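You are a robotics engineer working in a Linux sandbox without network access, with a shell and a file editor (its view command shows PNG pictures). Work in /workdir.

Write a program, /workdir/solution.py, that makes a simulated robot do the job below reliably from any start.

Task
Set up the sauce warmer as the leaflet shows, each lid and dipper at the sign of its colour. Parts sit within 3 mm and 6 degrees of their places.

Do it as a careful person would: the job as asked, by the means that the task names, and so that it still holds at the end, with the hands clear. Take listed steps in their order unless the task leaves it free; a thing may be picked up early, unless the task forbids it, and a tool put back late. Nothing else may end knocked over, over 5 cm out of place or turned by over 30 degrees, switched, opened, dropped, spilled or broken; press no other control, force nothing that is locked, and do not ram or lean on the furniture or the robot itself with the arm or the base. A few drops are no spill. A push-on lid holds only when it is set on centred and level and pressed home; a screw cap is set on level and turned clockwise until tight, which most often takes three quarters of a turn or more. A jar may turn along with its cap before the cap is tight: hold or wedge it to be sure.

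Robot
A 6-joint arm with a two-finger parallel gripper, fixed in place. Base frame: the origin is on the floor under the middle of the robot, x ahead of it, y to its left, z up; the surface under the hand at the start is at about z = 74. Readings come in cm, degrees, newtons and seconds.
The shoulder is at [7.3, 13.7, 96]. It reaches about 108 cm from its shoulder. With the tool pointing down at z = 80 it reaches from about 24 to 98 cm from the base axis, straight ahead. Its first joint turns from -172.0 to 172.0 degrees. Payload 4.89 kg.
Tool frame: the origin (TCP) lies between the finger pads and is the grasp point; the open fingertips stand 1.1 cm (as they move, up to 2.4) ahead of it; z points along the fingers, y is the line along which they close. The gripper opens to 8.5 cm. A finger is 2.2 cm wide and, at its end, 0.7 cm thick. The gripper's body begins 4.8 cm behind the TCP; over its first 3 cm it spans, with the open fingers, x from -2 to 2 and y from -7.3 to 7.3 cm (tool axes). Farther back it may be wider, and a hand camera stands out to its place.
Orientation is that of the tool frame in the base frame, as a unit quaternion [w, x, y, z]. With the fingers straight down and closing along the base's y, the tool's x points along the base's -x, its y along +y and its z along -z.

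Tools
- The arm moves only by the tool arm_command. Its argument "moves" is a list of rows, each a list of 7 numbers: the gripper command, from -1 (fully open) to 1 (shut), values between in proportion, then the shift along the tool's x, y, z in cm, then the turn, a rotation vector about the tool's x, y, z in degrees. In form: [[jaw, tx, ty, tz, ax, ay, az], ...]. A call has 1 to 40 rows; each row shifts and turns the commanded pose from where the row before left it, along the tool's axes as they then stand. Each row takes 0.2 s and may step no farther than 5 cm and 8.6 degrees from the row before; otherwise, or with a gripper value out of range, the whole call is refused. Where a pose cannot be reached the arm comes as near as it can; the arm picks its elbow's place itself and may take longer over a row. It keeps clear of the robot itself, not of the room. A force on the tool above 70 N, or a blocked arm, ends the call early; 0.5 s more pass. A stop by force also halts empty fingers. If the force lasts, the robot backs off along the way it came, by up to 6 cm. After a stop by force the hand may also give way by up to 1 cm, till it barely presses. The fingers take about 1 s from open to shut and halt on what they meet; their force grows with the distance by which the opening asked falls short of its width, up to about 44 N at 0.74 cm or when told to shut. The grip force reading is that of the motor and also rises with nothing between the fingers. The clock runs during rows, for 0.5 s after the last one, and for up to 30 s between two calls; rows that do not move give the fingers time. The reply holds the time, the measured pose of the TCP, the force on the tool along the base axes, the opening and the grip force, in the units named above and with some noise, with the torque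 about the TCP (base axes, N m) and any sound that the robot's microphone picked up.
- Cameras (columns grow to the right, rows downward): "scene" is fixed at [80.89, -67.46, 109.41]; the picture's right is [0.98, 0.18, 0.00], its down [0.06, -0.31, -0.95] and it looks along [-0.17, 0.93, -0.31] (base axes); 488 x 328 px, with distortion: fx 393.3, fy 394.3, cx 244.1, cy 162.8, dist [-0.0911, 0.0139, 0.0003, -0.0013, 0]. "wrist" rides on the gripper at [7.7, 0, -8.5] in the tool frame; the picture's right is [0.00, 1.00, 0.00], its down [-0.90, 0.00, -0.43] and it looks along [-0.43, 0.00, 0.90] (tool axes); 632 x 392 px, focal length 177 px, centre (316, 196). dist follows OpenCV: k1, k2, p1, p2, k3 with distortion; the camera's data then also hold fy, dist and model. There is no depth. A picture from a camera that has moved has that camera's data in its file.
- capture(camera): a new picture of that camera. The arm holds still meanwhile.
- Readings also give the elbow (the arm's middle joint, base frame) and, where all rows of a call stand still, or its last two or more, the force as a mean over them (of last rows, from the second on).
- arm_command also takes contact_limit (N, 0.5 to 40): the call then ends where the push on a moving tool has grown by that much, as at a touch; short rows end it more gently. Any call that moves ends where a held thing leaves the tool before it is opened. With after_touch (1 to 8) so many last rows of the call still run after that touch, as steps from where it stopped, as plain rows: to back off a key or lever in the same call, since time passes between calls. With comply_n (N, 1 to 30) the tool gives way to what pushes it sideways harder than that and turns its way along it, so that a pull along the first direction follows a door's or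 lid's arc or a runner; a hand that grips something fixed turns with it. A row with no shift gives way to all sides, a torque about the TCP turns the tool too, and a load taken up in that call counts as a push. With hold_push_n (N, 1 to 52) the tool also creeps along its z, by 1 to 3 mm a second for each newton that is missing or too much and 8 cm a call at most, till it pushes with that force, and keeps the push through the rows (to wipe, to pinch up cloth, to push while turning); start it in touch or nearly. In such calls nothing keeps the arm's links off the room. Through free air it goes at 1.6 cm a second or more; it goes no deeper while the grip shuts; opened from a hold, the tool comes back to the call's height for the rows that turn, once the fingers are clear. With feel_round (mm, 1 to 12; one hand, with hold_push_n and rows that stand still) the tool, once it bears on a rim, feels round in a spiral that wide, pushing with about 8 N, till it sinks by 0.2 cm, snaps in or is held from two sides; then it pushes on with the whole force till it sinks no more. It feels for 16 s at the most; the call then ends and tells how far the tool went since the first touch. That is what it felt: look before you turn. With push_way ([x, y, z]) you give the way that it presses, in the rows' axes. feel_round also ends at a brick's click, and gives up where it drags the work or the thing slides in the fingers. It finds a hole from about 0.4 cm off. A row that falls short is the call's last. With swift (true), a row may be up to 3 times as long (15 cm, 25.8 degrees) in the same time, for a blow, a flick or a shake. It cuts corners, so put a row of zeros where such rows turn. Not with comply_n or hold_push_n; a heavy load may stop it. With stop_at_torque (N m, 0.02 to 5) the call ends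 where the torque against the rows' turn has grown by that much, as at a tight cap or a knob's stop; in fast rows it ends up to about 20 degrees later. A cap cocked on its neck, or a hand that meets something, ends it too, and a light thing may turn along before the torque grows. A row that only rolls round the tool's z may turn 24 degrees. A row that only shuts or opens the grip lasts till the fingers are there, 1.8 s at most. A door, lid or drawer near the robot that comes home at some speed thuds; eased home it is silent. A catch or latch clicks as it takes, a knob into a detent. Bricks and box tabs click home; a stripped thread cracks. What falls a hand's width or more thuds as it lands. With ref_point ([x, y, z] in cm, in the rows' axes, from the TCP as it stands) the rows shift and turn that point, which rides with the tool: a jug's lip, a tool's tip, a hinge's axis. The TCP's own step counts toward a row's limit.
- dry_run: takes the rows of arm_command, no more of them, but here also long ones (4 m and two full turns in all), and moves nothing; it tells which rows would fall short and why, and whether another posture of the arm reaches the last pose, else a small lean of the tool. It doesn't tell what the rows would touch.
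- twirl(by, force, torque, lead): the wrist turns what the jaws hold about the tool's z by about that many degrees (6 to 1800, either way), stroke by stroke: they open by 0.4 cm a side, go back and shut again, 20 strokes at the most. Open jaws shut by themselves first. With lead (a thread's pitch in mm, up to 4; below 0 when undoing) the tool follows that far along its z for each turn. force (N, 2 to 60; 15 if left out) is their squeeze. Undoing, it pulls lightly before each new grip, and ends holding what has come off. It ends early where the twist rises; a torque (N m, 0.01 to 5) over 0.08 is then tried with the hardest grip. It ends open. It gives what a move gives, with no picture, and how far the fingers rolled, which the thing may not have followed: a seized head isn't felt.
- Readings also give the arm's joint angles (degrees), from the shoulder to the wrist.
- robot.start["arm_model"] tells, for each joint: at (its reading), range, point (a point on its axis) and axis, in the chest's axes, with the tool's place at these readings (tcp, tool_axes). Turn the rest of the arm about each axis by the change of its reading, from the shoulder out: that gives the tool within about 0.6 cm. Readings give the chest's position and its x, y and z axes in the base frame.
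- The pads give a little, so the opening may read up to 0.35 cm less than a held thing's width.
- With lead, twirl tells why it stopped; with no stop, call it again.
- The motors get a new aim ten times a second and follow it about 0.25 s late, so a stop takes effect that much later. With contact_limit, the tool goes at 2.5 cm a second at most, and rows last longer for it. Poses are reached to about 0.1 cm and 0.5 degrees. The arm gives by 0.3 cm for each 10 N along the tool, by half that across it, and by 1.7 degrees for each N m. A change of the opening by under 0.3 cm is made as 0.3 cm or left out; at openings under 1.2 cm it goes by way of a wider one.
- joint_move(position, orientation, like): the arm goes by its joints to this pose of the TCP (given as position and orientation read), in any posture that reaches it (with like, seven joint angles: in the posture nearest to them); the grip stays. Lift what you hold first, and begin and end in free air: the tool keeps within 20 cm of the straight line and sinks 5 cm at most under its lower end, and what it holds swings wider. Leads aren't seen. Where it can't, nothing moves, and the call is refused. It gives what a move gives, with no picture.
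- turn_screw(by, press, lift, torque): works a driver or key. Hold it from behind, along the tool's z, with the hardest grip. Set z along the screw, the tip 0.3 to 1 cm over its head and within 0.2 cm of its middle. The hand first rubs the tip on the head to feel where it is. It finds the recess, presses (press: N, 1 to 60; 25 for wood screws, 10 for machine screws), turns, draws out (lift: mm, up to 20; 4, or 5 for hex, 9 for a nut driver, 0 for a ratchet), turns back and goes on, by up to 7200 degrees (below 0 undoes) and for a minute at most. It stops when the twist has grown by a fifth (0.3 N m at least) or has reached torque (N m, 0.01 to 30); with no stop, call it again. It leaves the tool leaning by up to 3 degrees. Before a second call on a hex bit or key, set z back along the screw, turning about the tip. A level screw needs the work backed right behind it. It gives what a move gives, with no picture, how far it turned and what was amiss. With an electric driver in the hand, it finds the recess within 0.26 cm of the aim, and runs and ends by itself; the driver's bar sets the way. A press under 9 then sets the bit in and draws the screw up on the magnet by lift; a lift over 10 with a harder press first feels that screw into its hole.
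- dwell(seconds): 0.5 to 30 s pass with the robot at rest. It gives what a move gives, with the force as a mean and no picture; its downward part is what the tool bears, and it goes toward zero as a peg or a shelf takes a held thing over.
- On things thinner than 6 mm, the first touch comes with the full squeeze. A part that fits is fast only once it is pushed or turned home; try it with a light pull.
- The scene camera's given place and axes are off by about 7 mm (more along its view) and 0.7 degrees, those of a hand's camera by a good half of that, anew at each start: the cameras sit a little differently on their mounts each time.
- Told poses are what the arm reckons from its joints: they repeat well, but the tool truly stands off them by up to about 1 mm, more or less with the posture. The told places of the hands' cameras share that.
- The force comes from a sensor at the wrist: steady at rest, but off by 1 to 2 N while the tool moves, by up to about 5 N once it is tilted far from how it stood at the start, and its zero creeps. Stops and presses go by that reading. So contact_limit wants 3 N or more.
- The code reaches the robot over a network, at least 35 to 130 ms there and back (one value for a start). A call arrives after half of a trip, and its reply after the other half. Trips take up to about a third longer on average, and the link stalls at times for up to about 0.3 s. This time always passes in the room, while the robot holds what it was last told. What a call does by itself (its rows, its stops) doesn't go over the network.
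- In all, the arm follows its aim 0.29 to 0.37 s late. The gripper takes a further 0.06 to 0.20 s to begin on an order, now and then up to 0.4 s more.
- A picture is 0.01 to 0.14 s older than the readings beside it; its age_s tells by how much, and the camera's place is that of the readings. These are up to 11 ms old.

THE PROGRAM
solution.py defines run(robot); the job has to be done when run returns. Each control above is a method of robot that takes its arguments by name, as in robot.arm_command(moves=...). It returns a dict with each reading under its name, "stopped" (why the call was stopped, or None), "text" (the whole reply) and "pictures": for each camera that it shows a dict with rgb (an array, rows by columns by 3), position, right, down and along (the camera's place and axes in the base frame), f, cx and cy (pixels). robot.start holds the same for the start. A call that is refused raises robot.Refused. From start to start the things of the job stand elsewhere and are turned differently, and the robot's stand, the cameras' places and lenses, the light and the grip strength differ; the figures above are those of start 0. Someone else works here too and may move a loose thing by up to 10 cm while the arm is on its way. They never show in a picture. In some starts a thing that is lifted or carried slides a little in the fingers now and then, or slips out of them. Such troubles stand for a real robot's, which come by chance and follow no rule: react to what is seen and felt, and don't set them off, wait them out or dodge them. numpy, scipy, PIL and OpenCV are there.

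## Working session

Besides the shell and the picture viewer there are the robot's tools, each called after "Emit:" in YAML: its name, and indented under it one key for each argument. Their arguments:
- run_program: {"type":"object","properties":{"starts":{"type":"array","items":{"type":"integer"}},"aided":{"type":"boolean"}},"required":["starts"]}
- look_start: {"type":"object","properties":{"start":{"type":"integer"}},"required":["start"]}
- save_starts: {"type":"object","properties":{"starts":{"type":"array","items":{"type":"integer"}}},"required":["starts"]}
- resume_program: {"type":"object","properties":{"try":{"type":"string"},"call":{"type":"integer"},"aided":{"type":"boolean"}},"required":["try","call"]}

Start 0 reads:
clock: 0.0
position: [55.36, 8.71, 103.28]
orientation: [0.0, 0.0, 1.0, 0.0]
ft_force: [0.0, 0.0, 0.0]
wrist_torque: [0.0, 0.0, 0.0]
gripper_width: 8.51
grip_force: 0.1
joint angles: [-5.5, 0.9, 0.0, 105.4, 106.3, 90.0, -5.5]
elbow: [6.71, 0.61, 138.5]
chest position: [-0.01, 0.01, 96.0]
chest axes: [[1.0, 0.0, 0.0], [0.0, 1.0, 0.0], [0.0, 0.0, 1.0]]
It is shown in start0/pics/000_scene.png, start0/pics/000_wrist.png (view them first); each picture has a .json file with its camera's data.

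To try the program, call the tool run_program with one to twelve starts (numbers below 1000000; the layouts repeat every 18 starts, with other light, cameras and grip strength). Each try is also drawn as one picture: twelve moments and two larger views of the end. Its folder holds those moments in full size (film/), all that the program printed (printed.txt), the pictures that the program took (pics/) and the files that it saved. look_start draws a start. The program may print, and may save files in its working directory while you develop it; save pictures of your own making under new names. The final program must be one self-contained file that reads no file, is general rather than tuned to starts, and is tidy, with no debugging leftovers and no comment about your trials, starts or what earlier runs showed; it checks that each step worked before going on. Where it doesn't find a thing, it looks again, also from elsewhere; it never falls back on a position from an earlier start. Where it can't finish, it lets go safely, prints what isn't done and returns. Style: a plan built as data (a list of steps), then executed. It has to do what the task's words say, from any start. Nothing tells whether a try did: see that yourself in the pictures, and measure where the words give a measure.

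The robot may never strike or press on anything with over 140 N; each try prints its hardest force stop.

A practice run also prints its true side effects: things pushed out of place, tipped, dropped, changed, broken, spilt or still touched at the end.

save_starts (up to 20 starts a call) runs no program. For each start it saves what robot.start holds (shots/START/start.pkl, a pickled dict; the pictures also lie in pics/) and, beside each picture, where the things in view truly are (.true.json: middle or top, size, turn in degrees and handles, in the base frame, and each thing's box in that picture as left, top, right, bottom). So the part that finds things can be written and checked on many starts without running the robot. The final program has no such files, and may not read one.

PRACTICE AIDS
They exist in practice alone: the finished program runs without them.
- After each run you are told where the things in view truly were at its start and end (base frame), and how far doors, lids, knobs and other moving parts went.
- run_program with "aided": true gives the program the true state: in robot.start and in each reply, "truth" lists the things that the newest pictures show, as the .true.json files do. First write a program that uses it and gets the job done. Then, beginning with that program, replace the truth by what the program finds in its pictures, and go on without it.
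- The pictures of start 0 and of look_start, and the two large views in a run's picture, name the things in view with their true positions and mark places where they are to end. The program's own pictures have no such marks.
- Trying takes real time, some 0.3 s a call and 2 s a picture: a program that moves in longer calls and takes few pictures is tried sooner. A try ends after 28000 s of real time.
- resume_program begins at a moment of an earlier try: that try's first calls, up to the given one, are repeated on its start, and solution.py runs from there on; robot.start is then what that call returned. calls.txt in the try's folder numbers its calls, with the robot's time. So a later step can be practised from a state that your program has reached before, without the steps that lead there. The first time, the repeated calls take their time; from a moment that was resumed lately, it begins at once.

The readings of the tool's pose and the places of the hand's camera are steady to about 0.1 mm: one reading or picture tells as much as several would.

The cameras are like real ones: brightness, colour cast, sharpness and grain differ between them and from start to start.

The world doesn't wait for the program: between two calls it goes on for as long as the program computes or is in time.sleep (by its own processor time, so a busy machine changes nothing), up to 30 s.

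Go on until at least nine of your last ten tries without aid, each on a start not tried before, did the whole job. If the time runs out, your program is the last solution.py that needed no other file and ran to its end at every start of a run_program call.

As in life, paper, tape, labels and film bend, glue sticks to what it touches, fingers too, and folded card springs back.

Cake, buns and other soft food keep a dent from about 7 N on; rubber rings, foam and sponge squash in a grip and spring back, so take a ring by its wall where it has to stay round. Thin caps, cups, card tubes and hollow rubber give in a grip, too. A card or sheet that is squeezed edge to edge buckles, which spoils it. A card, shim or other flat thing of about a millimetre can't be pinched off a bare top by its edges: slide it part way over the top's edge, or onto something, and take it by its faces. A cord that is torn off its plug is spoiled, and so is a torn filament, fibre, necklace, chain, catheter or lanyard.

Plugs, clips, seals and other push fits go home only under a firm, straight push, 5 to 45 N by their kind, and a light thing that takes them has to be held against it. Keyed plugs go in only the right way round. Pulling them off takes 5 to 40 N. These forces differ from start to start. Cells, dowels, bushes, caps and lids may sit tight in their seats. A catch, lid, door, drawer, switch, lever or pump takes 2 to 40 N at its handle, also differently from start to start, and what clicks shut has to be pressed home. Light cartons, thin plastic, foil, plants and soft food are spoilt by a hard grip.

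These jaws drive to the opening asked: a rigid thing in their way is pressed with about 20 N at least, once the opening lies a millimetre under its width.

```bash
cd /workdir; ls -laR . | head -50; cat start0/pics/*.json
```

```text
.:
total 16
drwxr-xr-x  4 agent agent 4096 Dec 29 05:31 .
drwxr-xr-x 22 root  root  4096 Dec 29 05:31 ..
drwxr-xr-x  2 agent agent 4096 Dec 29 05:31 pics
drwxr-xr-x  3 agent agent 4096 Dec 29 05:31 start0

./pics:
total 8
drwxr-xr-x 2 agent agent 4096 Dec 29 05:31 .
drwxr-xr-x 4 agent agent 4096 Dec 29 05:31 ..

./start0:
total 12
drwxr-xr-x 3 agent agent 4096 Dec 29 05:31 .
drwxr-xr-x 4 agent agent 4096 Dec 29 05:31 ..
drwxr-xr-x 2 agent agent 4096 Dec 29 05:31 pics

./start0/pics:
total 644
drwxr-xr-x 2 agent agent   4096 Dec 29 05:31 .
drwxr-xr-x 3 agent agent   4096 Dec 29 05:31 ..
-rw-r--r-- 1 agent agent    274 Jan  1  1970 000_scene.json
-rw-r--r-- 1 agent agent 248820 Jan  1  1970 000_scene.png
-rw-r--r-- 1 agent agent    191 Jan  1  1970 000_wrist.json
-rw-r--r-- 1 agent agent 391938 Jan  1  1970 000_wrist.png
{"position": [80.89, -67.46, 109.41], "right": [0.9829, 0.1839, 0.0], "down": [0.0573, -0.3064, -0.9502], "along": [-0.1748, 0.934, -0.3117], "f": 393.3, "cx": 244.1, "cy": 162.8, "fy": 394.3, "dist": [-0.0911, 0.0139, 0.0003, -0.0013, 0], "model": "radial", "age_s": 0.091}{"position": [47.7, 8.78, 111.9], "right": [0.0022, 1.0, -0.0001], "down": [0.9022, -0.002, 0.4315], "along": [0.4315, -0.0011, -0.9022], "f": 176.9, "cx": 316.0, "cy": 196.0, "age_s": 0.102}
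```

View /workdir/start0/pics/000_scene.png

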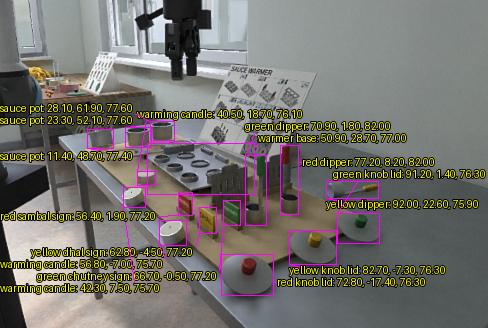

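View /workdir/start0/pics/000_wrist.png

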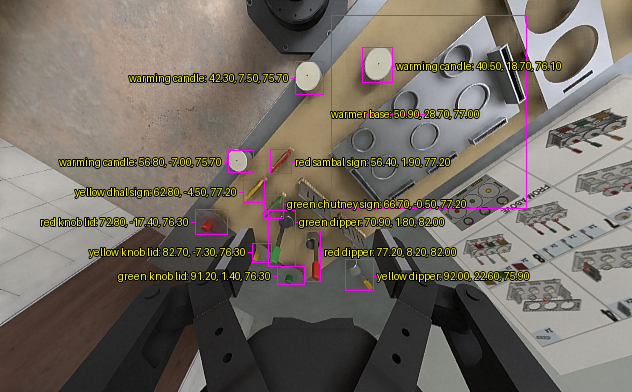

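Emit:
save_starts:
  starts: [0,1,2,3,4,5,6,7,8,9,10,11,12,13,14,15,16,17]

```text
shots/0: start.pkl, pics/000_scene.true.json, pics/000_wrist.true.json
shots/1: start.pkl, pics/000_scene.true.json, pics/000_wrist.true.json
shots/2: start.pkl, pics/000_scene.true.json, pics/000_wrist.true.json
shots/3: start.pkl, pics/000_scene.true.json, pics/000_wrist.true.json
shots/4: start.pkl, pics/000_scene.true.json, pics/000_wrist.true.json
shots/5: start.pkl, pics/000_scene.true.json, pics/000_wrist.true.json
shots/6: start.pkl, pics/000_scene.true.json, pics/000_wrist.true.json
shots/7: start.pkl, pics/000_scene.true.json, pics/000_wrist.true.json
shots/8: start.pkl, pics/000_scene.true.json, pics/000_wrist.true.json
shots/9: start.pkl, pics/000_scene.true.json, pics/000_wrist.true.json
shots/10: start.pkl, pics/000_scene.true.json, pics/000_wrist.true.json
shots/11: start.pkl, pics/000_scene.true.json, pics/000_wrist.true.json
shots/12: start.pkl, pics/000_scene.true.json, pics/000_wrist.true.json
shots/13: start.pkl, pics/000_scene.true.json, pics/000_wrist.true.json
shots/14: start.pkl, pics/000_scene.true.json, pics/000_wrist.true.json
shots/15: start.pkl, pics/000_scene.true.json, pics/000_wrist.true.json
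shots/16: start.pkl, pics/000_scene.true.json, pics/000_wrist.true.json
shots/17: start.pkl, pics/000_scene.true.json, pics/000_wrist.true.json
```

Emit:
look_start:
  start: 1

```text
clock: 0.0
position: [30.67, -30.45, 102.53]
orientation: [-0.001, -0.001, 1.0, -0.001]
ft_force: [0.0, 0.0, 0.0]
wrist_torque: [0.0, 0.0, 0.0]
gripper_width: 8.51
grip_force: 0.0
joint angles: [-70.9, -15.0, 0.0, 120.3, 105.4, 90.1, -71.0]
elbow: [3.09, 10.6, 137.01]
chest position: [-0.02, -0.01, 95.99]
chest axes: [[1.0, 0.0004, 0.0], [-0.0004, 1.0, 0.0], [0.0, 0.0, 1.0]]
pictures: runs/002_start1/pics/000_scene.png, runs/002_start1/pics/000_wrist.png
```

```bash
cd /workdir; ls -R shots/0 runs; cat shots/0/pics/000_scene.true.json; echo; cat shots/0/pics/000_wrist.true.json; python3 -c "
import pickle
d=pickle.load(open('shots/0/start.pkl','rb'))
for k,v in d.items():
    if k!='pictures': print(k,v)
for k,v in d['pictures'].items():
    print(k,{a:(b if a!='rgb' else b.shape) for a,b in v.items()})
"; nproc; free -g; python3 -V; pip list 2>/dev/null
```

```text
runs:
002_start1

runs/002_start1:
pics

runs/002_start1/pics:
000_scene.json
000_scene.png
000_wrist.json
000_wrist.png

shots/0:
pics
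start.pkl

shots/0/pics:
000_scene.json
000_scene.png
000_scene.true.json
000_wrist.json
000_wrist.png
000_wrist.true.json
{"time_s": 0.0, "things": [{"name": "warmer base", "centre": [50.9, 28.7, 77.0], "size": [30.0, 17.6, 4.0], "yaw": 133.0, "tilt": 0, "foot_top_z": [75.0, 79.0], "box": [147, 143, 254, 194]}, {"name": "warming candle", "centre": [40.5, 18.7, 76.1], "size": [4.4, 4.4, 2.2], "yaw": -144.0, "tilt": 0, "foot_top_z": [75.0, 77.2], "box": [137, 171, 155, 185]}, {"name": "sauce pot", "centre": [11.4, 48.7, 77.4], "size": [8.4, 8.2, 5.2], "yaw": -52.0, "tilt": 18, "foot_top_z": [73.5, 81.3], "box": [87, 129, 113, 148]}, {"name": "yellow knob lid", "centre": [82.7, -7.3, 76.3], "size": [8.2, 8.2, 3.2], "yaw": -119.0, "tilt": 16, "foot_top_z": [73.4, 79.2], "box": [289, 230, 336, 264]}, {"name": "yellow dipper", "centre": [92.0, 22.6, 75.9], "size": [3.6, 3.9, 14.0], "yaw": -57.0, "tilt": 88, "foot_top_z": [73.7, 78.0], "box": [326, 181, 378, 198]}, {"name": "yellow dhal sign", "centre": [62.8, -4.5, 77.2], "size": [5.2, 0.5, 4.4], "yaw": -45.0, "tilt": 0, "foot_top_z": [75.0, 79.4], "box": [199, 207, 216, 233]}, {"name": "warming candle", "centre": [56.8, -7.0, 75.7], "size": [4.4, 4.4, 2.2], "yaw": -17.0, "tilt": 18, "foot_top_z": [73.7, 77.6], "box": [159, 220, 186, 245]}, {"name": "sauce pot", "centre": [23.3, 52.1, 77.6], "size": [8.4, 8.2, 5.2], "yaw": -45.0, "tilt": 0, "foot_top_z": [75.0, 80.2], "box": [125, 127, 151, 147]}, {"name": "green knob lid", "centre": [91.2, 1.4, 76.3], "size": [8.2, 8.2, 3.2], "yaw": 138.0, "tilt": 15, "foot_top_z": [73.7, 79.0], "box": [337, 213, 379, 243]}, {"name": "green dipper", "centre": [70.9, 1.8, 82.0], "size": [3.6, 3.9, 14.0], "yaw": -121.0, "tilt": 0, "foot_top_z": [75.0, 89.0], "box": [245, 155, 266, 225]}, {"name":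 "green chutney sign", "centre": [66.7, -0.5, 77.2], "size": [5.2, 0.5, 4.4], "yaw": -45.0, "tilt": 0, "foot_top_z": [75.0, 79.4], "box": [223, 200, 240, 225]}, {"name": "warming candle", "centre": [42.3, 7.5, 75.7], "size": [4.4, 4.4, 2.2], "yaw": 159.0, "tilt": 18, "foot_top_z": [73.7, 77.7], "box": [123, 187, 145, 207]}, {"name": "sauce pot", "centre": [28.1, 61.9, 77.6], "size": [8.4, 8.2, 5.2], "yaw": -147.0, "tilt": 0, "foot_top_z": [75.0, 80.2], "box": [150, 121, 174, 140]}, {"name": "red knob lid", "centre": [72.8, -17.4, 76.3], "size": [8.2, 8.2, 3.2], "yaw": 79.0, "tilt": 16, "foot_top_z": [73.3, 79.4], "box": [221, 254, 273, 295]}, {"name": "red dipper", "centre": [77.2, 8.2, 82.0], "size": [3.6, 3.9, 14.0], "yaw": 53.0, "tilt": 0, "foot_top_z": [75.0, 89.0], "box": [280, 145, 298, 214]}, {"name": "red sambal sign", "centre": [56.4, 1.9, 77.2], "size": [5.2, 0.5, 4.4], "yaw": -45.0, "tilt": 0, "foot_top_z": [75.0, 79.4], "box": [178, 192, 192, 215]}]}
{"time_s": 0.0, "things": [{"name": "warmer base", "centre": [50.9, 28.7, 77.0], "size": [30.0, 17.6, 4.0], "yaw": 133.0, "tilt": 0, "foot_top_z": [75.0, 79.0], "box": [331, 15, 526, 208]}, {"name": "warming candle", "centre": [40.5, 18.7, 76.1], "size": [4.4, 4.4, 2.2], "yaw": -144.0, "tilt": 0, "foot_top_z": [75.0, 77.2], "box": [362, 47, 392, 82]}, {"name": "sauce pot", "centre": [11.4, 48.7, 77.4], "size": [8.4, 8.2, 5.2], "yaw": -52.0, "tilt": 18, "foot_top_z": [73.5, 81.3]}, {"name": "yellow knob lid", "centre": [82.7, -7.3, 76.3], "size": [8.2, 8.2, 3.2], "yaw": -119.0, "tilt": 16, "foot_top_z": [73.4, 79.2], "box": [252, 243, 271, 262]}, {"name": "yellow dipper", "centre": [92.0, 22.6, 75.9], "size": [3.6, 3.9, 14.0], "yaw": -57.0, "tilt": 88, "foot_top_z": [73.7, 78.0], "box": [345, 259, 373, 290]}, {"name":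 "yellow dhal sign", "centre": [62.8, -4.5, 77.2], "size": [5.2, 0.5, 4.4], "yaw": -45.0, "tilt": 0, "foot_top_z": [75.0, 79.4], "box": [243, 179, 264, 202]}, {"name": "warming candle", "centre": [56.8, -7.0, 75.7], "size": [4.4, 4.4, 2.2], "yaw": -17.0, "tilt": 18, "foot_top_z": [73.7, 77.6], "box": [228, 150, 253, 172]}, {"name": "sauce pot", "centre": [23.3, 52.1, 77.6], "size": [8.4, 8.2, 5.2], "yaw": -45.0, "tilt": 0, "foot_top_z": [75.0, 80.2]}, {"name": "green knob lid", "centre": [91.2, 1.4, 76.3], "size": [8.2, 8.2, 3.2], "yaw": 138.0, "tilt": 15, "foot_top_z": [73.7, 79.0], "box": [277, 266, 304, 284]}, {"name": "green dipper", "centre": [70.9, 1.8, 82.0], "size": [3.6, 3.9, 14.0], "yaw": -121.0, "tilt": 0, "foot_top_z": [75.0, 89.0], "box": [268, 210, 295, 266]}, {"name": "green chutney sign", "centre": [66.7, -0.5, 77.2], "size": [5.2, 0.5, 4.4], "yaw": -45.0, "tilt": 0, "foot_top_z": [75.0, 79.4], "box": [264, 195, 283, 218]}, {"name": "warming candle", "centre": [42.3, 7.5, 75.7], "size": [4.4, 4.4, 2.2], "yaw": 159.0, "tilt": 18, "foot_top_z": [73.7, 77.7], "box": [295, 61, 323, 94]}, {"name": "sauce pot", "centre": [28.1, 61.9, 77.6], "size": [8.4, 8.2, 5.2], "yaw": -147.0, "tilt": 0, "foot_top_z": [75.0, 80.2]}, {"name": "red knob lid", "centre": [72.8, -17.4, 76.3], "size": [8.2, 8.2, 3.2], "yaw": 79.0, "tilt": 16, "foot_top_z": [73.3, 79.4], "box": [195, 209, 227, 234]}, {"name": "red dipper", "centre": [77.2, 8.2, 82.0], "size": [3.6, 3.9, 14.0], "yaw": 53.0, "tilt": 0, "foot_top_z": [75.0, 89.0], "box": [305, 231, 320, 281]}, {"name": "red sambal sign", "centre": [56.4, 1.9, 77.2], "size": [5.2, 0.5, 4.4], "yaw": -45.0, "tilt": 0, "foot_top_z": [75.0, 79.4], "box": [270, 149, 291, 173]}]}stopped None
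text clock: 0.0
position: [55.36, 8.71, 103.28]
orientation: [0.0, 0.0, 1.0, 0.0]
ft_force: [0.0, 0.0, 0.0]
wrist_torque: [0.0, 0.0, 0.0]
gripper_width: 8.51
grip_force: 0.1
joint angles: [-5.5, 0.9, 0.0, 105.4, 106.3, 90.0, -5.5]
elbow: [6.71, 0.61, 138.5]
chest position: [-0.01, 0.01, 96.0]
chest axes: [[1.0, 0.0, 0.0], [0.0, 1.0, 0.0], [0.0, 0.0, 1.0]]
clock 0.0
position [55.36, 8.71, 103.28]
orientation [0.0, 0.0, 1.0, 0.0]
ft_force [0.0, 0.0, 0.0]
wrist_torque [0.0, 0.0, 0.0]
gripper_width 8.51
grip_force 0.1
joint angles [-5.5, 0.9, 0.0, 105.4, 106.3, 90.0, -5.5]
elbow [6.71, 0.61, 138.5]
chest position [-0.01, 0.01, 96.0]
chest axes [[1.0, 0.0, 0.0], [0.0, 1.0, 0.0], [0.0, 0.0, 1.0]]
arm_model {'at': [-5.49, 0.89, 0.0, 105.44, 106.35, 90.03, -5.49], 'range': [[-170.0, 170.0], [-95.0, 112.0], [0.0, 0.0], [2.0, 164.0], [-66.0, 273.0], [-170.0, 170.0], [-175.0, 175.0]], 'point': [[6.0, 0.0, 0.0], [7.32, 13.74, 0.0], [7.32, 13.74, 0.0], [6.73, 0.63, 42.49], [44.17, -2.97, 31.47], [45.39, 9.68, 31.47], [55.34, 8.71, 21.48]], 'axis': [[0.0, 0.0, 1.0], [0.0957, 0.9954, 0.0], [0.0, 0.0, 0.0], [0.0957, 0.9954, 0.0], [-0.0957, -0.9954, 0.0], [-0.9954, 0.0957, -0.0003], [0.0003, -0.0005, -1.0]], 'slides': [False, False, False, False, False, False, False], 'tcp': [55.35, 8.71, 7.27], 'tool_axes': [[-1.0, 0.0, -0.0003], [0.0, 1.0, -0.0005], [0.0003, -0.0005, -1.0]]}
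scene {'position': array([ 80.89, -67.46, 109.41]), 'right': array([0.9829, 0.1839, 0.    ]), 'down': array([ 0.0573, -0.3064, -0.9502]), 'along': array([-0.1748,  0.934 , -0.3117]), 'f': 393.3, 'cx': 244.1, 'cy': 162.8, 'fy': 394.3, 'dist': array([-0.0911,  0.0139,  0.0003, -0.0013,  0.    ]), 'model': 'radial', 'age_s': 0.091, 'rgb': (328, 488, 3)}
wrist {'position': array([ 47.7 ,   8.78, 111.9 ]), 'right': array([ 2.2e-03,  1.0e+00, -1.0e-04]), 'down': array([ 0.9022, -0.002 ,  0.4315]), 'along': array([ 0.4315, -0.0011, -0.9022]), 'f': 176.9, 'cx': 316.0, 'cy': 196.0, 'age_s': 0.102, 'rgb': (392, 632, 3)}
2
               total        used        free      shared  buff/cache   available
Mem:               3           0           3           0           0           3
Swap:              0           0           0
Python 3.13.15
```

View /workdir/runs/002_start1/pics/000_scene.png

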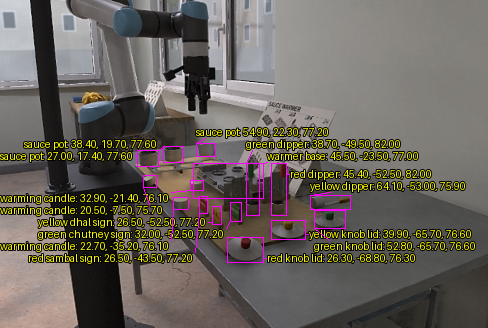

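View /workdir/runs/002_start1/pics/000_wrist.png

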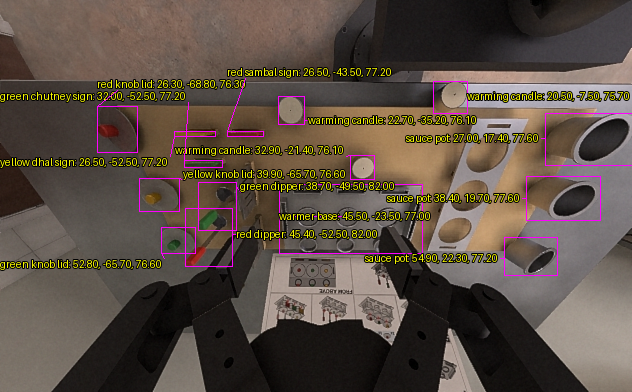

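```bash
cd /workdir; mkdir -p v; cat > up.py <<'E'
import sys,cv2
p=sys.argv[1]; o=sys.argv[2]; s=float(sys.argv[3]) if len(sys.argv)>3 else 2.5
im=cv2.imread(p)
if len(sys.argv)>4:
    l,t,r,b=map(int,sys.argv[4:8]); im=im[t:b,l:r]
cv2.imwrite(o,cv2.resize(im,None,fx=s,fy=s,interpolation=cv2.INTER_CUBIC))
E
python3 up.py shots/0/pics/000_scene.png v/a.png 4 70 50 400 310; python3 up.py shots/0/pics/000_wrist.png v/b.png 2.5; python3 up.py shots/1/pics/000_wrist.png v/c.png 2.5; python3 -c "import scipy,cv2,numpy;print(scipy.__version__,cv2.__version__,numpy.__version__)"
```

```text
1.16.1 4.12.0 2.3.5
```

View /workdir/v/a.png

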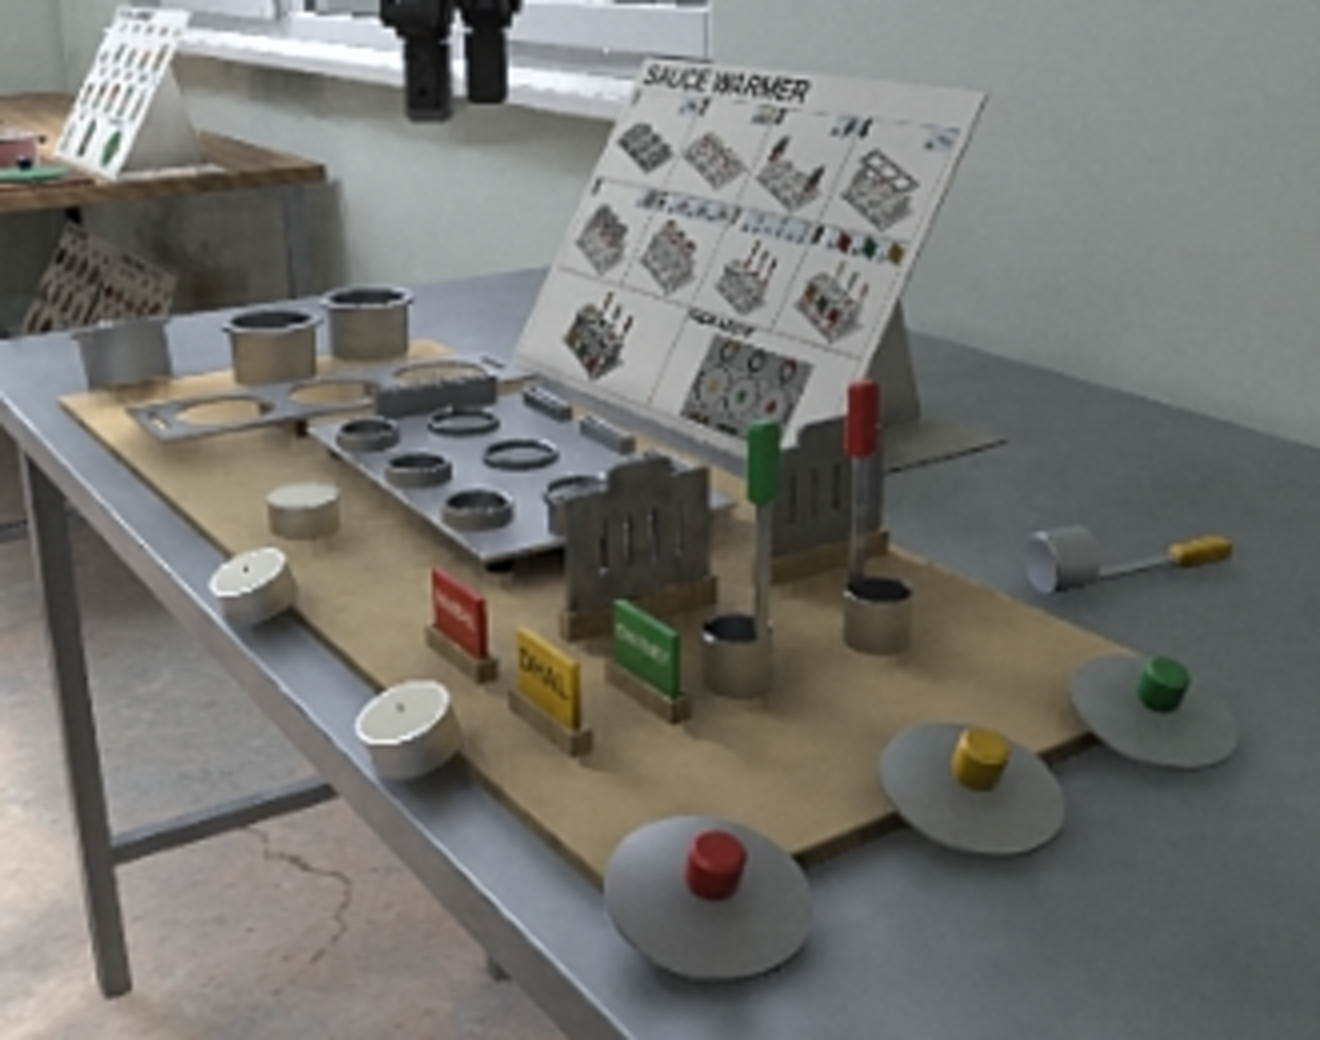

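View /workdir/v/b.png

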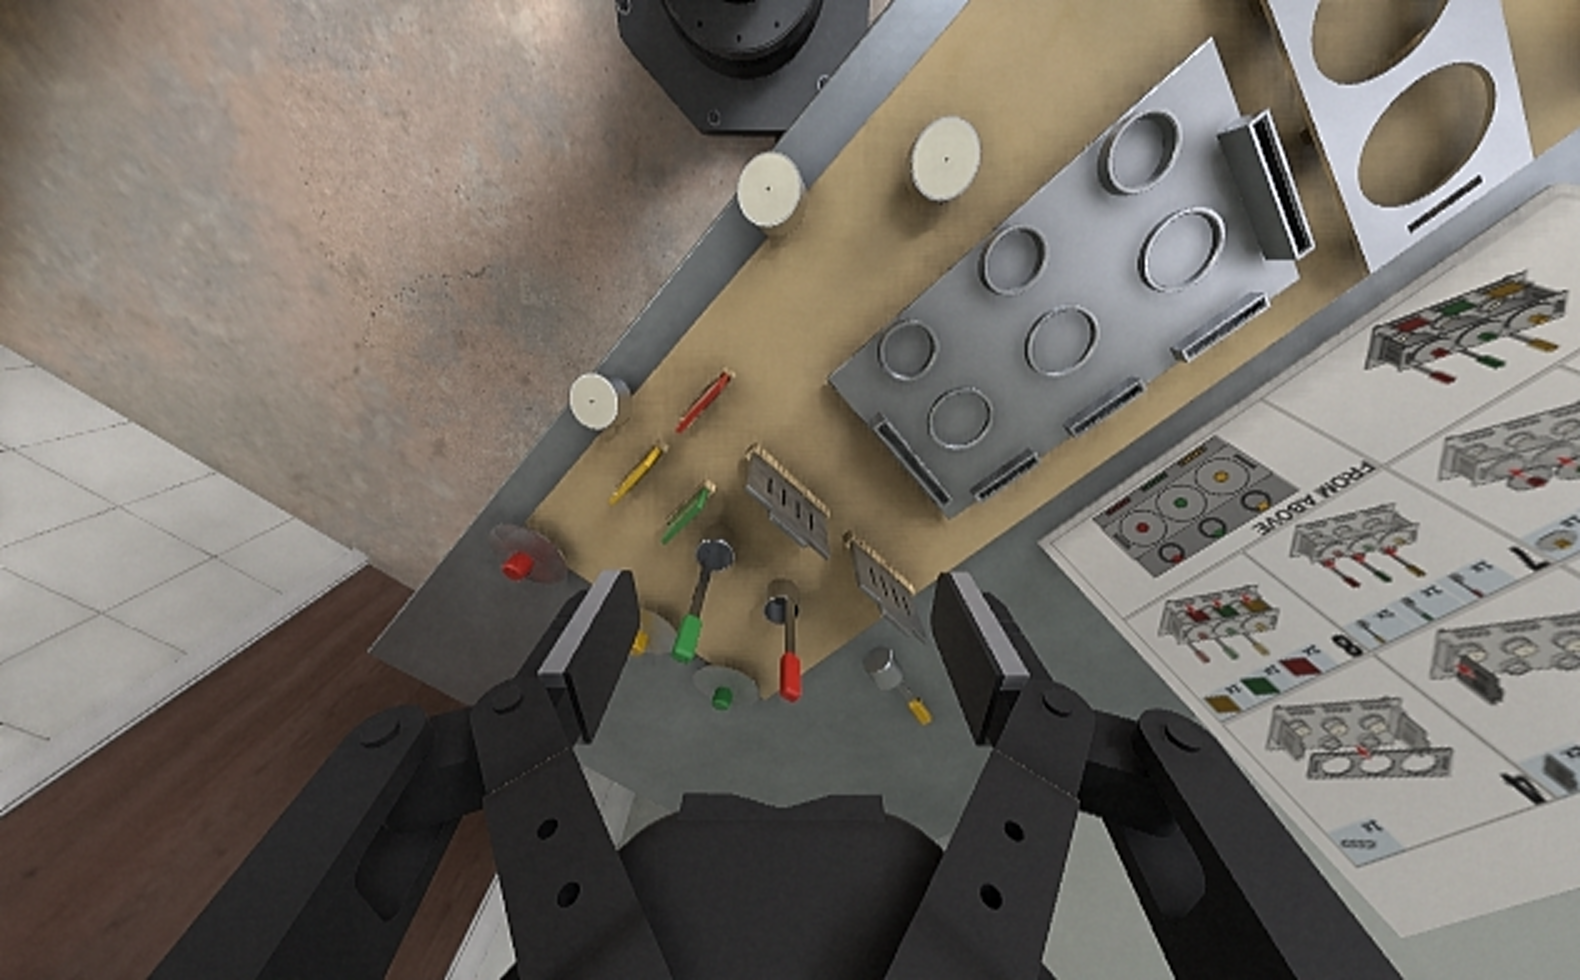

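View /workdir/v/c.png

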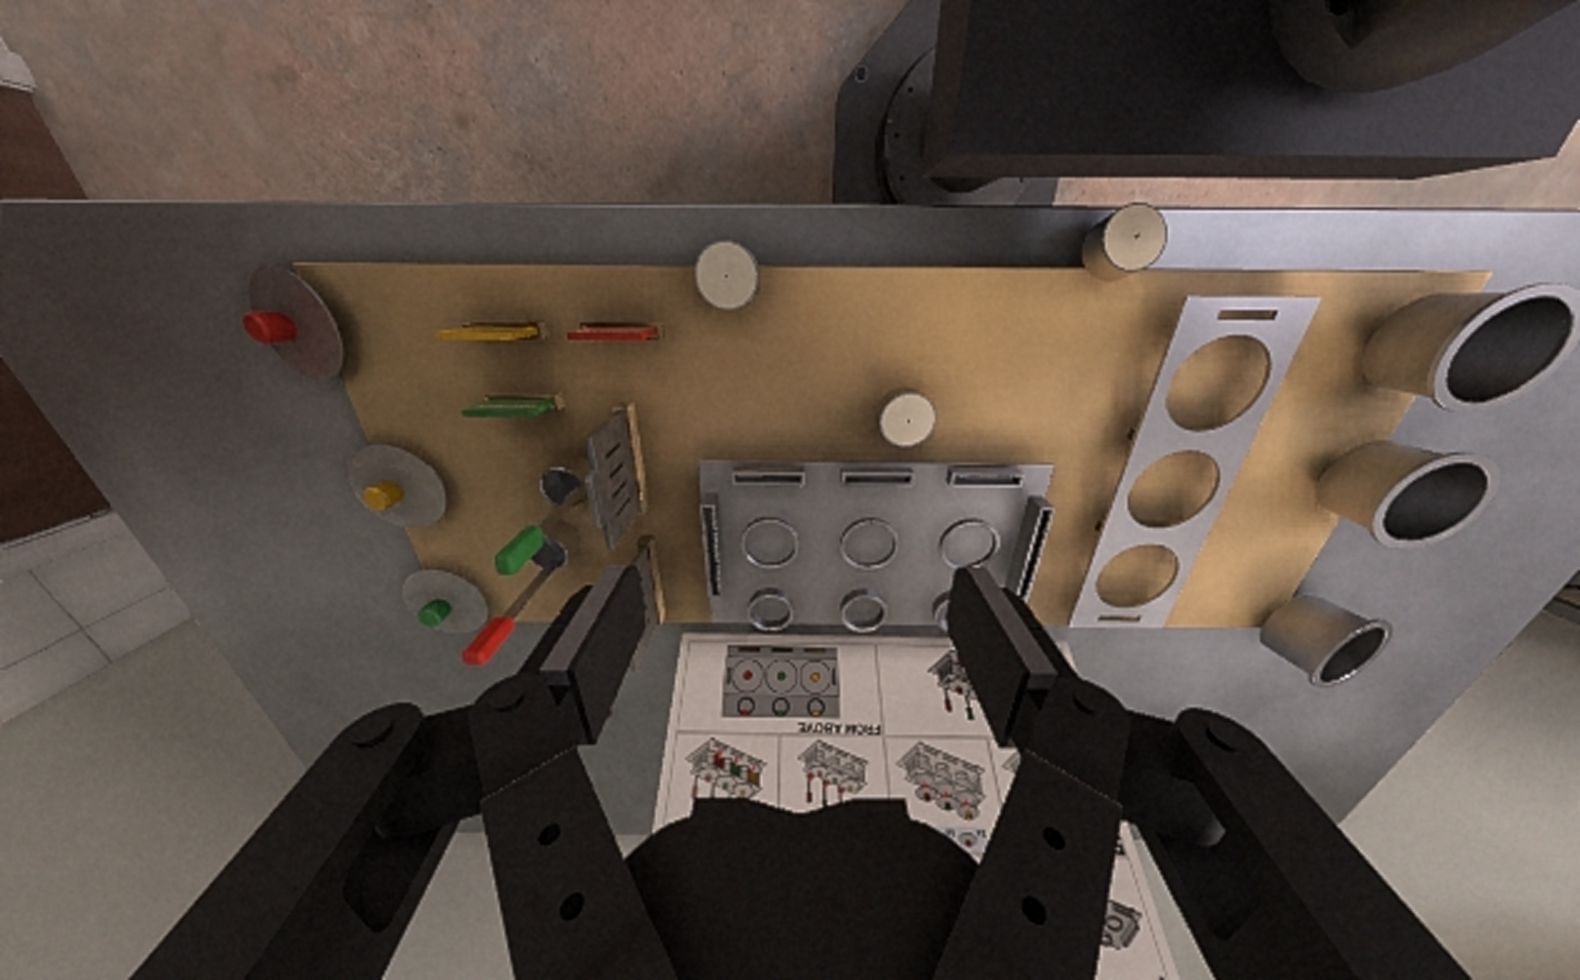

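```bash
cd /workdir; cat > mont.py <<'E'
import cv2,numpy as np
for name in ('scene','wrist'):
  for g in range(3):
    ims=[]
    for s in range(g*6,g*6+6):
        im=cv2.imread(f'shots/{s}/pics/000_{name}.png')
        im=cv2.resize(im,(800,int(800*im.shape[0]/im.shape[1])),interpolation=cv2.INTER_CUBIC)
        im=cv2.resize(im,(800,520))
        cv2.putText(im,str(s),(5,25),0,1,(0,255,255),2); ims.append(im)
    cv2.imwrite(f'v/m_{name}{g}.png',np.vstack([np.hstack(ims[i:i+2]) for i in (0,2,4)]))
E
python3 mont.py; python3 - <<'E'
import json,pickle
for s in range(18):
    d=pickle.load(open(f'shots/{s}/start.pkl','rb'))
    T={}
    for n in ('scene','wrist'):
        for t in json.load(open(f'shots/{s}/pics/000_{n}.true.json'))['things']:
            T[(t['name'],tuple(t['centre']))]=t
    print('==',s,d['position'],d['orientation'],d['chest position'],d['pictures']['scene']['position'],d['pictures']['scene']['rgb'].shape,d['pictures']['wrist']['rgb'].shape,d['pictures']['wrist']['f'],d['pictures']['wrist'].get('dist'))
    if s<6:
      for k in sorted(T): t=T[k]; print('  ',t['name'],t['centre'],t['size'],t['yaw'],t['tilt'])
E
```

```text
== 0 [55.36, 8.71, 103.28] [0.0, 0.0, 1.0, 0.0] [-0.01, 0.01, 96.0] [ 80.89 -67.46 109.41] (328, 488, 3) (392, 632, 3) 176.9 None
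   green chutney sign [66.7, -0.5, 77.2] [5.2, 0.5, 4.4] -45.0 0
   green dipper [70.9, 1.8, 82.0] [3.6, 3.9, 14.0] -121.0 0
   green knob lid [91.2, 1.4, 76.3] [8.2, 8.2, 3.2] 138.0 15
   red dipper [77.2, 8.2, 82.0] [3.6, 3.9, 14.0] 53.0 0
   red knob lid [72.8, -17.4, 76.3] [8.2, 8.2, 3.2] 79.0 16
   red sambal sign [56.4, 1.9, 77.2] [5.2, 0.5, 4.4] -45.0 0
   sauce pot [11.4, 48.7, 77.4] [8.4, 8.2, 5.2] -52.0 18
   sauce pot [23.3, 52.1, 77.6] [8.4, 8.2, 5.2] -45.0 0
   sauce pot [28.1, 61.9, 77.6] [8.4, 8.2, 5.2] -147.0 0
   warmer base [50.9, 28.7, 77.0] [30.0, 17.6, 4.0] 133.0 0
   warming candle [40.5, 18.7, 76.1] [4.4, 4.4, 2.2] -144.0 0
   warming candle [42.3, 7.5, 75.7] [4.4, 4.4, 2.2] 159.0 18
   warming candle [56.8, -7.0, 75.7] [4.4, 4.4, 2.2] -17.0 18
   yellow dhal sign [62.8, -4.5, 77.2] [5.2, 0.5, 4.4] -45.0 0
   yellow dipper [92.0, 22.6, 75.9] [3.6, 3.9, 14.0] -57.0 88
   yellow knob lid [82.7, -7.3, 76.3] [8.2, 8.2, 3.2] -119.0 16
== 1 [30.67, -30.45, 102.53] [-0.001, -0.001, 1.0, -0.001] [-0.02, -0.01, 95.99] [ -12.67 -142.13  116.86] (328, 488, 3) (392, 632, 3) 176.9 None
   green chutney sign [32.0, -52.5, 77.2] [5.2, 0.5, 4.4] -90.0 0
   green dipper [38.7, -49.5, 82.0] [3.6, 3.9, 14.0] -6.0 0
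   green knob lid [52.8, -65.7, 76.6] [8.2, 8.2, 3.2] 45.0 0
   red dipper [45.4, -52.5, 82.0] [3.6, 3.9, 14.0] -90.0 0
   red knob lid [26.3, -68.8, 76.3] [8.2, 8.2, 3.2] -72.0 15
   red sambal sign [26.5, -43.5, 77.2] [5.2, 0.5, 4.4] -90.0 0
   sauce pot [27.0, 17.4, 77.6] [8.4, 8.2, 5.2] 14.0 0
   sauce pot [38.4, 19.7, 77.6] [8.4, 8.2, 5.2] -81.0 0
   sauce pot [54.9, 22.3, 77.2] [8.4, 8.2, 5.2] 48.0 13
   warmer base [45.5, -23.5, 77.0] [30.0, 17.6, 4.0] -90.0 0
   warming candle [20.5, -7.5, 75.7] [4.4, 4.4, 2.2] -27.0 18
   warming candle [22.7, -35.2, 76.1] [4.4, 4.4, 2.2] -114.0 0
   warming candle [32.9, -21.4, 76.1] [4.4, 4.4, 2.2] 179.0 0
   yellow dhal sign [26.5, -52.5, 77.2] [5.2, 0.5, 4.4] -90.0 0
   yellow dipper [64.1, -53.0, 75.9] [3.6, 3.9, 14.0] -90.0 88
   yellow knob lid [39.9, -65.7, 76.6] [8.2, 8.2, 3.2] 138.0 0
== 2 [55.72, -6.13, 105.34] [0.0, 0.0, 1.0, 0.0] [-0.0, -0.01, 96.0] [ 91.08 -60.3  128.22] (328, 488, 3) (392, 632, 3) 176.9 None
   green chutney sign [73.9, -0.4, 77.2] [5.2, 0.5, 4.4] -45.0 0
   green dipper [79.8, 2.6, 82.0] [3.6, 3.9, 14.0] -151.0 0
   green knob lid [97.2, 3.1, 76.6] [8.2, 8.2, 3.2] -104.0 0
   red dipper [80.2, 10.8, 82.0] [3.6, 3.9, 14.0] -137.0 0
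   red knob lid [79.3, -15.6, 76.6] [8.2, 8.2, 3.2] 62.0 0
   red sambal sign [63.6, 2.1, 77.2] [5.2, 0.5, 4.4] -45.0 0
   sauce pot [17.0, 44.3, 77.6] [8.4, 8.2, 5.2] 23.0 0
   sauce pot [23.2, 55.0, 77.2] [8.4, 8.2, 5.2] -45.0 13
   sauce pot [42.2, 62.6, 77.6] [8.4, 8.2, 5.2] -165.0 0
   warmer base [61.6, 30.1, 77.0] [30.0, 17.6, 4.0] -55.0 0
   warming candle [44.1, 26.1, 76.1] [4.4, 4.4, 2.2] -144.0 0
   warming candle [46.1, 11.5, 75.7] [4.4, 4.4, 2.2] 106.0 19
   warming candle [65.6, -8.3, 75.7] [4.4, 4.4, 2.2] 162.0 18
   yellow dhal sign [70.0, -4.2, 77.2] [5.2, 0.5, 4.4] -45.0 0
   yellow dipper [89.4, 13.2, 82.0] [3.6, 3.9, 14.0] 146.0 0
   yellow knob lid [85.8, -2.3, 76.6] [8.2, 8.2, 3.2] -45.0 0
== 3 [44.99, 20.95, 102.41] [-0.001, 0.0, 1.0, 0.001] [-0.0, 0.02, 95.98] [-27.56  47.48 114.33] (328, 488, 3) (392, 632, 3) 176.9 None
   green chutney sign [73.9, -0.4, 77.2] [5.2, 0.5, 4.4] -45.0 0
   green dipper [74.4, 5.4, 82.0] [3.6, 3.9, 14.0] -39.0 0
   green knob lid [101.2, 4.1, 76.3] [8.2, 8.2, 3.2] 77.0 16
   red dipper [81.1, 7.7, 82.0] [3.6, 3.9, 14.0] -45.0 0
   red knob lid [77.6, -10.5, 76.6] [8.2, 8.2, 3.2] -45.0 0
   red sambal sign [63.6, 2.1, 77.2] [5.2, 0.5, 4.4] -45.0 0
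   sauce pot [22.8, 44.4, 77.6] [8.4, 8.2, 5.2] -45.0 0
   sauce pot [29.0, 53.9, 77.6] [8.4, 8.2, 5.2] 128.0 0
   sauce pot [44.1, 63.1, 77.6] [8.4, 8.2, 5.2] -43.0 0
   warmer base [62.9, 29.7, 77.0] [30.0, 17.6, 4.0] -45.0 0
   warming candle [42.4, 17.4, 76.1] [4.4, 4.4, 2.2] -125.0 0
   warming candle [47.5, 24.5, 76.1] [4.4, 4.4, 2.2] 165.0 0
   warming candle [61.6, 10.0, 76.1] [4.4, 4.4, 2.2] 19.0 0
   yellow dhal sign [70.0, -4.2, 77.2] [5.2, 0.5, 4.4] -45.0 0
   yellow dipper [92.9, 29.3, 75.9] [3.6, 3.9, 14.0] -47.0 88
   yellow knob lid [87.5, -4.7, 76.6] [8.2, 8.2, 3.2] -100.0 0
== 4 [33.83, 39.95, 106.26] [0.0, 0.0, 1.0, 0.0] [-0.01, -0.0, 95.99] [-27.42  46.32 124.46] (328, 488, 3) (392, 632, 3) 176.9 None
   end panel [68.9, 2.7, 79.6] [0.5, 9.0, 9.2] -44.0 0
   green chutney sign [71.3, -6.6, 77.2] [5.2, 0.5, 4.4] -44.0 0
   green dipper [75.8, -4.4, 82.0] [3.6, 3.9, 14.0] -165.0 0
   red dipper [79.4, 4.1, 82.0] [3.6, 3.9, 14.0] -65.0 0
   red knob lid [78.1, -22.4, 76.4] [8.2, 8.2, 3.2] 149.0 17
   red sambal sign [61.0, -4.3, 77.2] [5.2, 0.5, 4.4] -44.0 0
   sauce pot [19.6, 37.5, 77.6] [8.4, 8.2, 5.2] -44.0 0
   sauce pot [27.6, 45.7, 77.6] [8.4, 8.2, 5.2] -44.0 0
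   sauce pot [36.9, 56.9, 77.6] [8.4, 8.2, 5.2] 76.0 0
   warmer base [59.9, 23.3, 77.0] [30.0, 17.6, 4.0] -44.0 0
   warming candle [36.4, 19.8, 76.1] [4.4, 4.4, 2.2] -24.0 0
   warming candle [46.9, 18.1, 76.1] [4.4, 4.4, 2.2] -141.0 0
   warming candle [57.6, -6.4, 76.1] [4.4, 4.4, 2.2] 130.0 0
   yellow dhal sign [67.5, -10.6, 77.2] [5.2, 0.5, 4.4] -44.0 0
   yellow dipper [85.6, 11.4, 82.0] [3.6, 3.9, 14.0] -133.0 0
   yellow knob lid [83.2, -8.4, 76.6] [8.2, 8.2, 3.2] -44.0 0
== 5 [50.09, 31.35, 100.11] [0.0, 0.0, 1.0, 0.001] [0.0, -0.0, 96.0] [-40.37  53.74 115.21] (328, 488, 3) (392, 632, 3) 176.9 None
   green chutney sign [68.0, -9.0, 77.2] [5.2, 0.5, 4.4] -46.0 0
   green dipper [72.4, -4.7, 82.0] [3.6, 3.9, 14.0] -46.0 0
   green knob lid [93.4, -3.8, 76.6] [8.2, 8.2, 3.2] 12.0 0
   red dipper [79.6, -0.6, 82.0] [3.6, 3.9, 14.0] -34.0 0
   red knob lid [67.9, -22.5, 76.6] [8.2, 8.2, 3.2] 174.0 0
   red sambal sign [57.8, -6.4, 77.2] [5.2, 0.5, 4.4] -46.0 0
   sauce pot [10.2, 39.1, 77.2] [8.4, 8.2, 5.2] 64.0 13
   sauce pot [26.1, 41.9, 77.6] [8.4, 8.2, 5.2] 131.0 0
   sauce pot [30.4, 54.4, 77.6] [8.4, 8.2, 5.2] 127.0 0
   warmer base [57.4, 21.2, 77.0] [30.0, 17.6, 4.0] -46.0 0
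   warming candle [30.4, 13.8, 75.8] [4.4, 4.4, 2.2] 105.0 22
   warming candle [42.5, 16.5, 76.1] [4.4, 4.4, 2.2] -145.0 0
   warming candle [58.0, 1.1, 76.1] [4.4, 4.4, 2.2] 6.0 0
   yellow dhal sign [64.1, -12.8, 77.2] [5.2, 0.5, 4.4] -46.0 0
   yellow dipper [84.5, 8.2, 82.0] [3.6, 3.9, 14.0] 47.0 0
   yellow knob lid [77.7, -14.3, 76.6] [8.2, 8.2, 3.2] -112.0 0
== 6 [59.22, -20.94, 109.0] [0.0, 0.0, 1.0, 0.0] [-0.0, 0.0, 95.98] [  81.52 -121.97  112.74] (328, 488, 3) (392, 632, 3) 176.9 None
== 7 [55.52, 7.3, 108.59] [0.0, 0.0, 1.0, 0.0] [-0.0, -0.0, 96.01] [ 35.87 -84.64 116.61] (328, 488, 3) (392, 632, 3) 176.9 None
== 8 [50.73, 12.56, 109.06] [0.0, -0.001, 1.0, 0.0] [-0.01, 0.01, 96.01] [ 63.87 -68.44 123.99] (328, 488, 3) (392, 632, 3) 176.9 None
== 9 [24.68, 49.76, 106.0] [0.0, 0.0, 1.0, 0.0] [0.01, 0.01, 95.99] [146.75 -74.56 129.22] (328, 488, 3) (392, 632, 3) 176.9 None
== 10 [29.09, -42.16, 106.44] [0.0, 0.0, 1.0, 0.0] [-0.0, -0.0, 95.97] [-16.28 -96.22 117.65] (328, 488, 3) (392, 632, 3) 176.9 None
== 11 [53.77, 1.64, 108.12] [0.0, 0.0, 1.0, 0.0] [-0.01, -0.0, 96.0] [  29.86 -104.67  141.65] (328, 488, 3) (392, 632, 3) 176.9 None
== 12 [55.44, 13.91, 101.82] [0.0, 0.001, 1.0, -0.001] [-0.02, -0.0, 95.99] [ 89.9  -91.75 121.22] (328, 488, 3) (392, 632, 3) 176.9 None
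== 13 [55.29, -9.11, 109.73] [0.0, 0.0, 1.0, 0.0] [0.0, -0.02, 96.0] [ 94.74 -75.13 108.05] (328, 488, 3) (392, 632, 3) 176.9 None
== 14 [57.03, 27.75, 108.43] [0.0, 0.0, 1.0, 0.0] [0.0, 0.0, 95.99] [133.   -53.09 122.07] (328, 488, 3) (392, 632, 3) 176.9 None
== 15 [53.66, 16.22, 109.75] [0.001, 0.0, 1.0, 0.0] [-0.0, -0.0, 96.02] [ 98.89 -62.76 108.18] (328, 488, 3) (392, 632, 3) 176.9 None
== 16 [45.94, 19.79, 105.26] [0.0, 0.0, 1.0, 0.001] [-0.02, -0.0, 95.99] [123.52 -13.73 109.58] (328, 488, 3) (392, 632, 3) 176.9 None
== 17 [55.82, 13.42, 102.87] [0.0, 0.001, 1.0, -0.001] [0.01, 0.0, 96.0] [-34.13  46.15 128.71] (328, 488, 3) (392, 632, 3) 176.9 None
```

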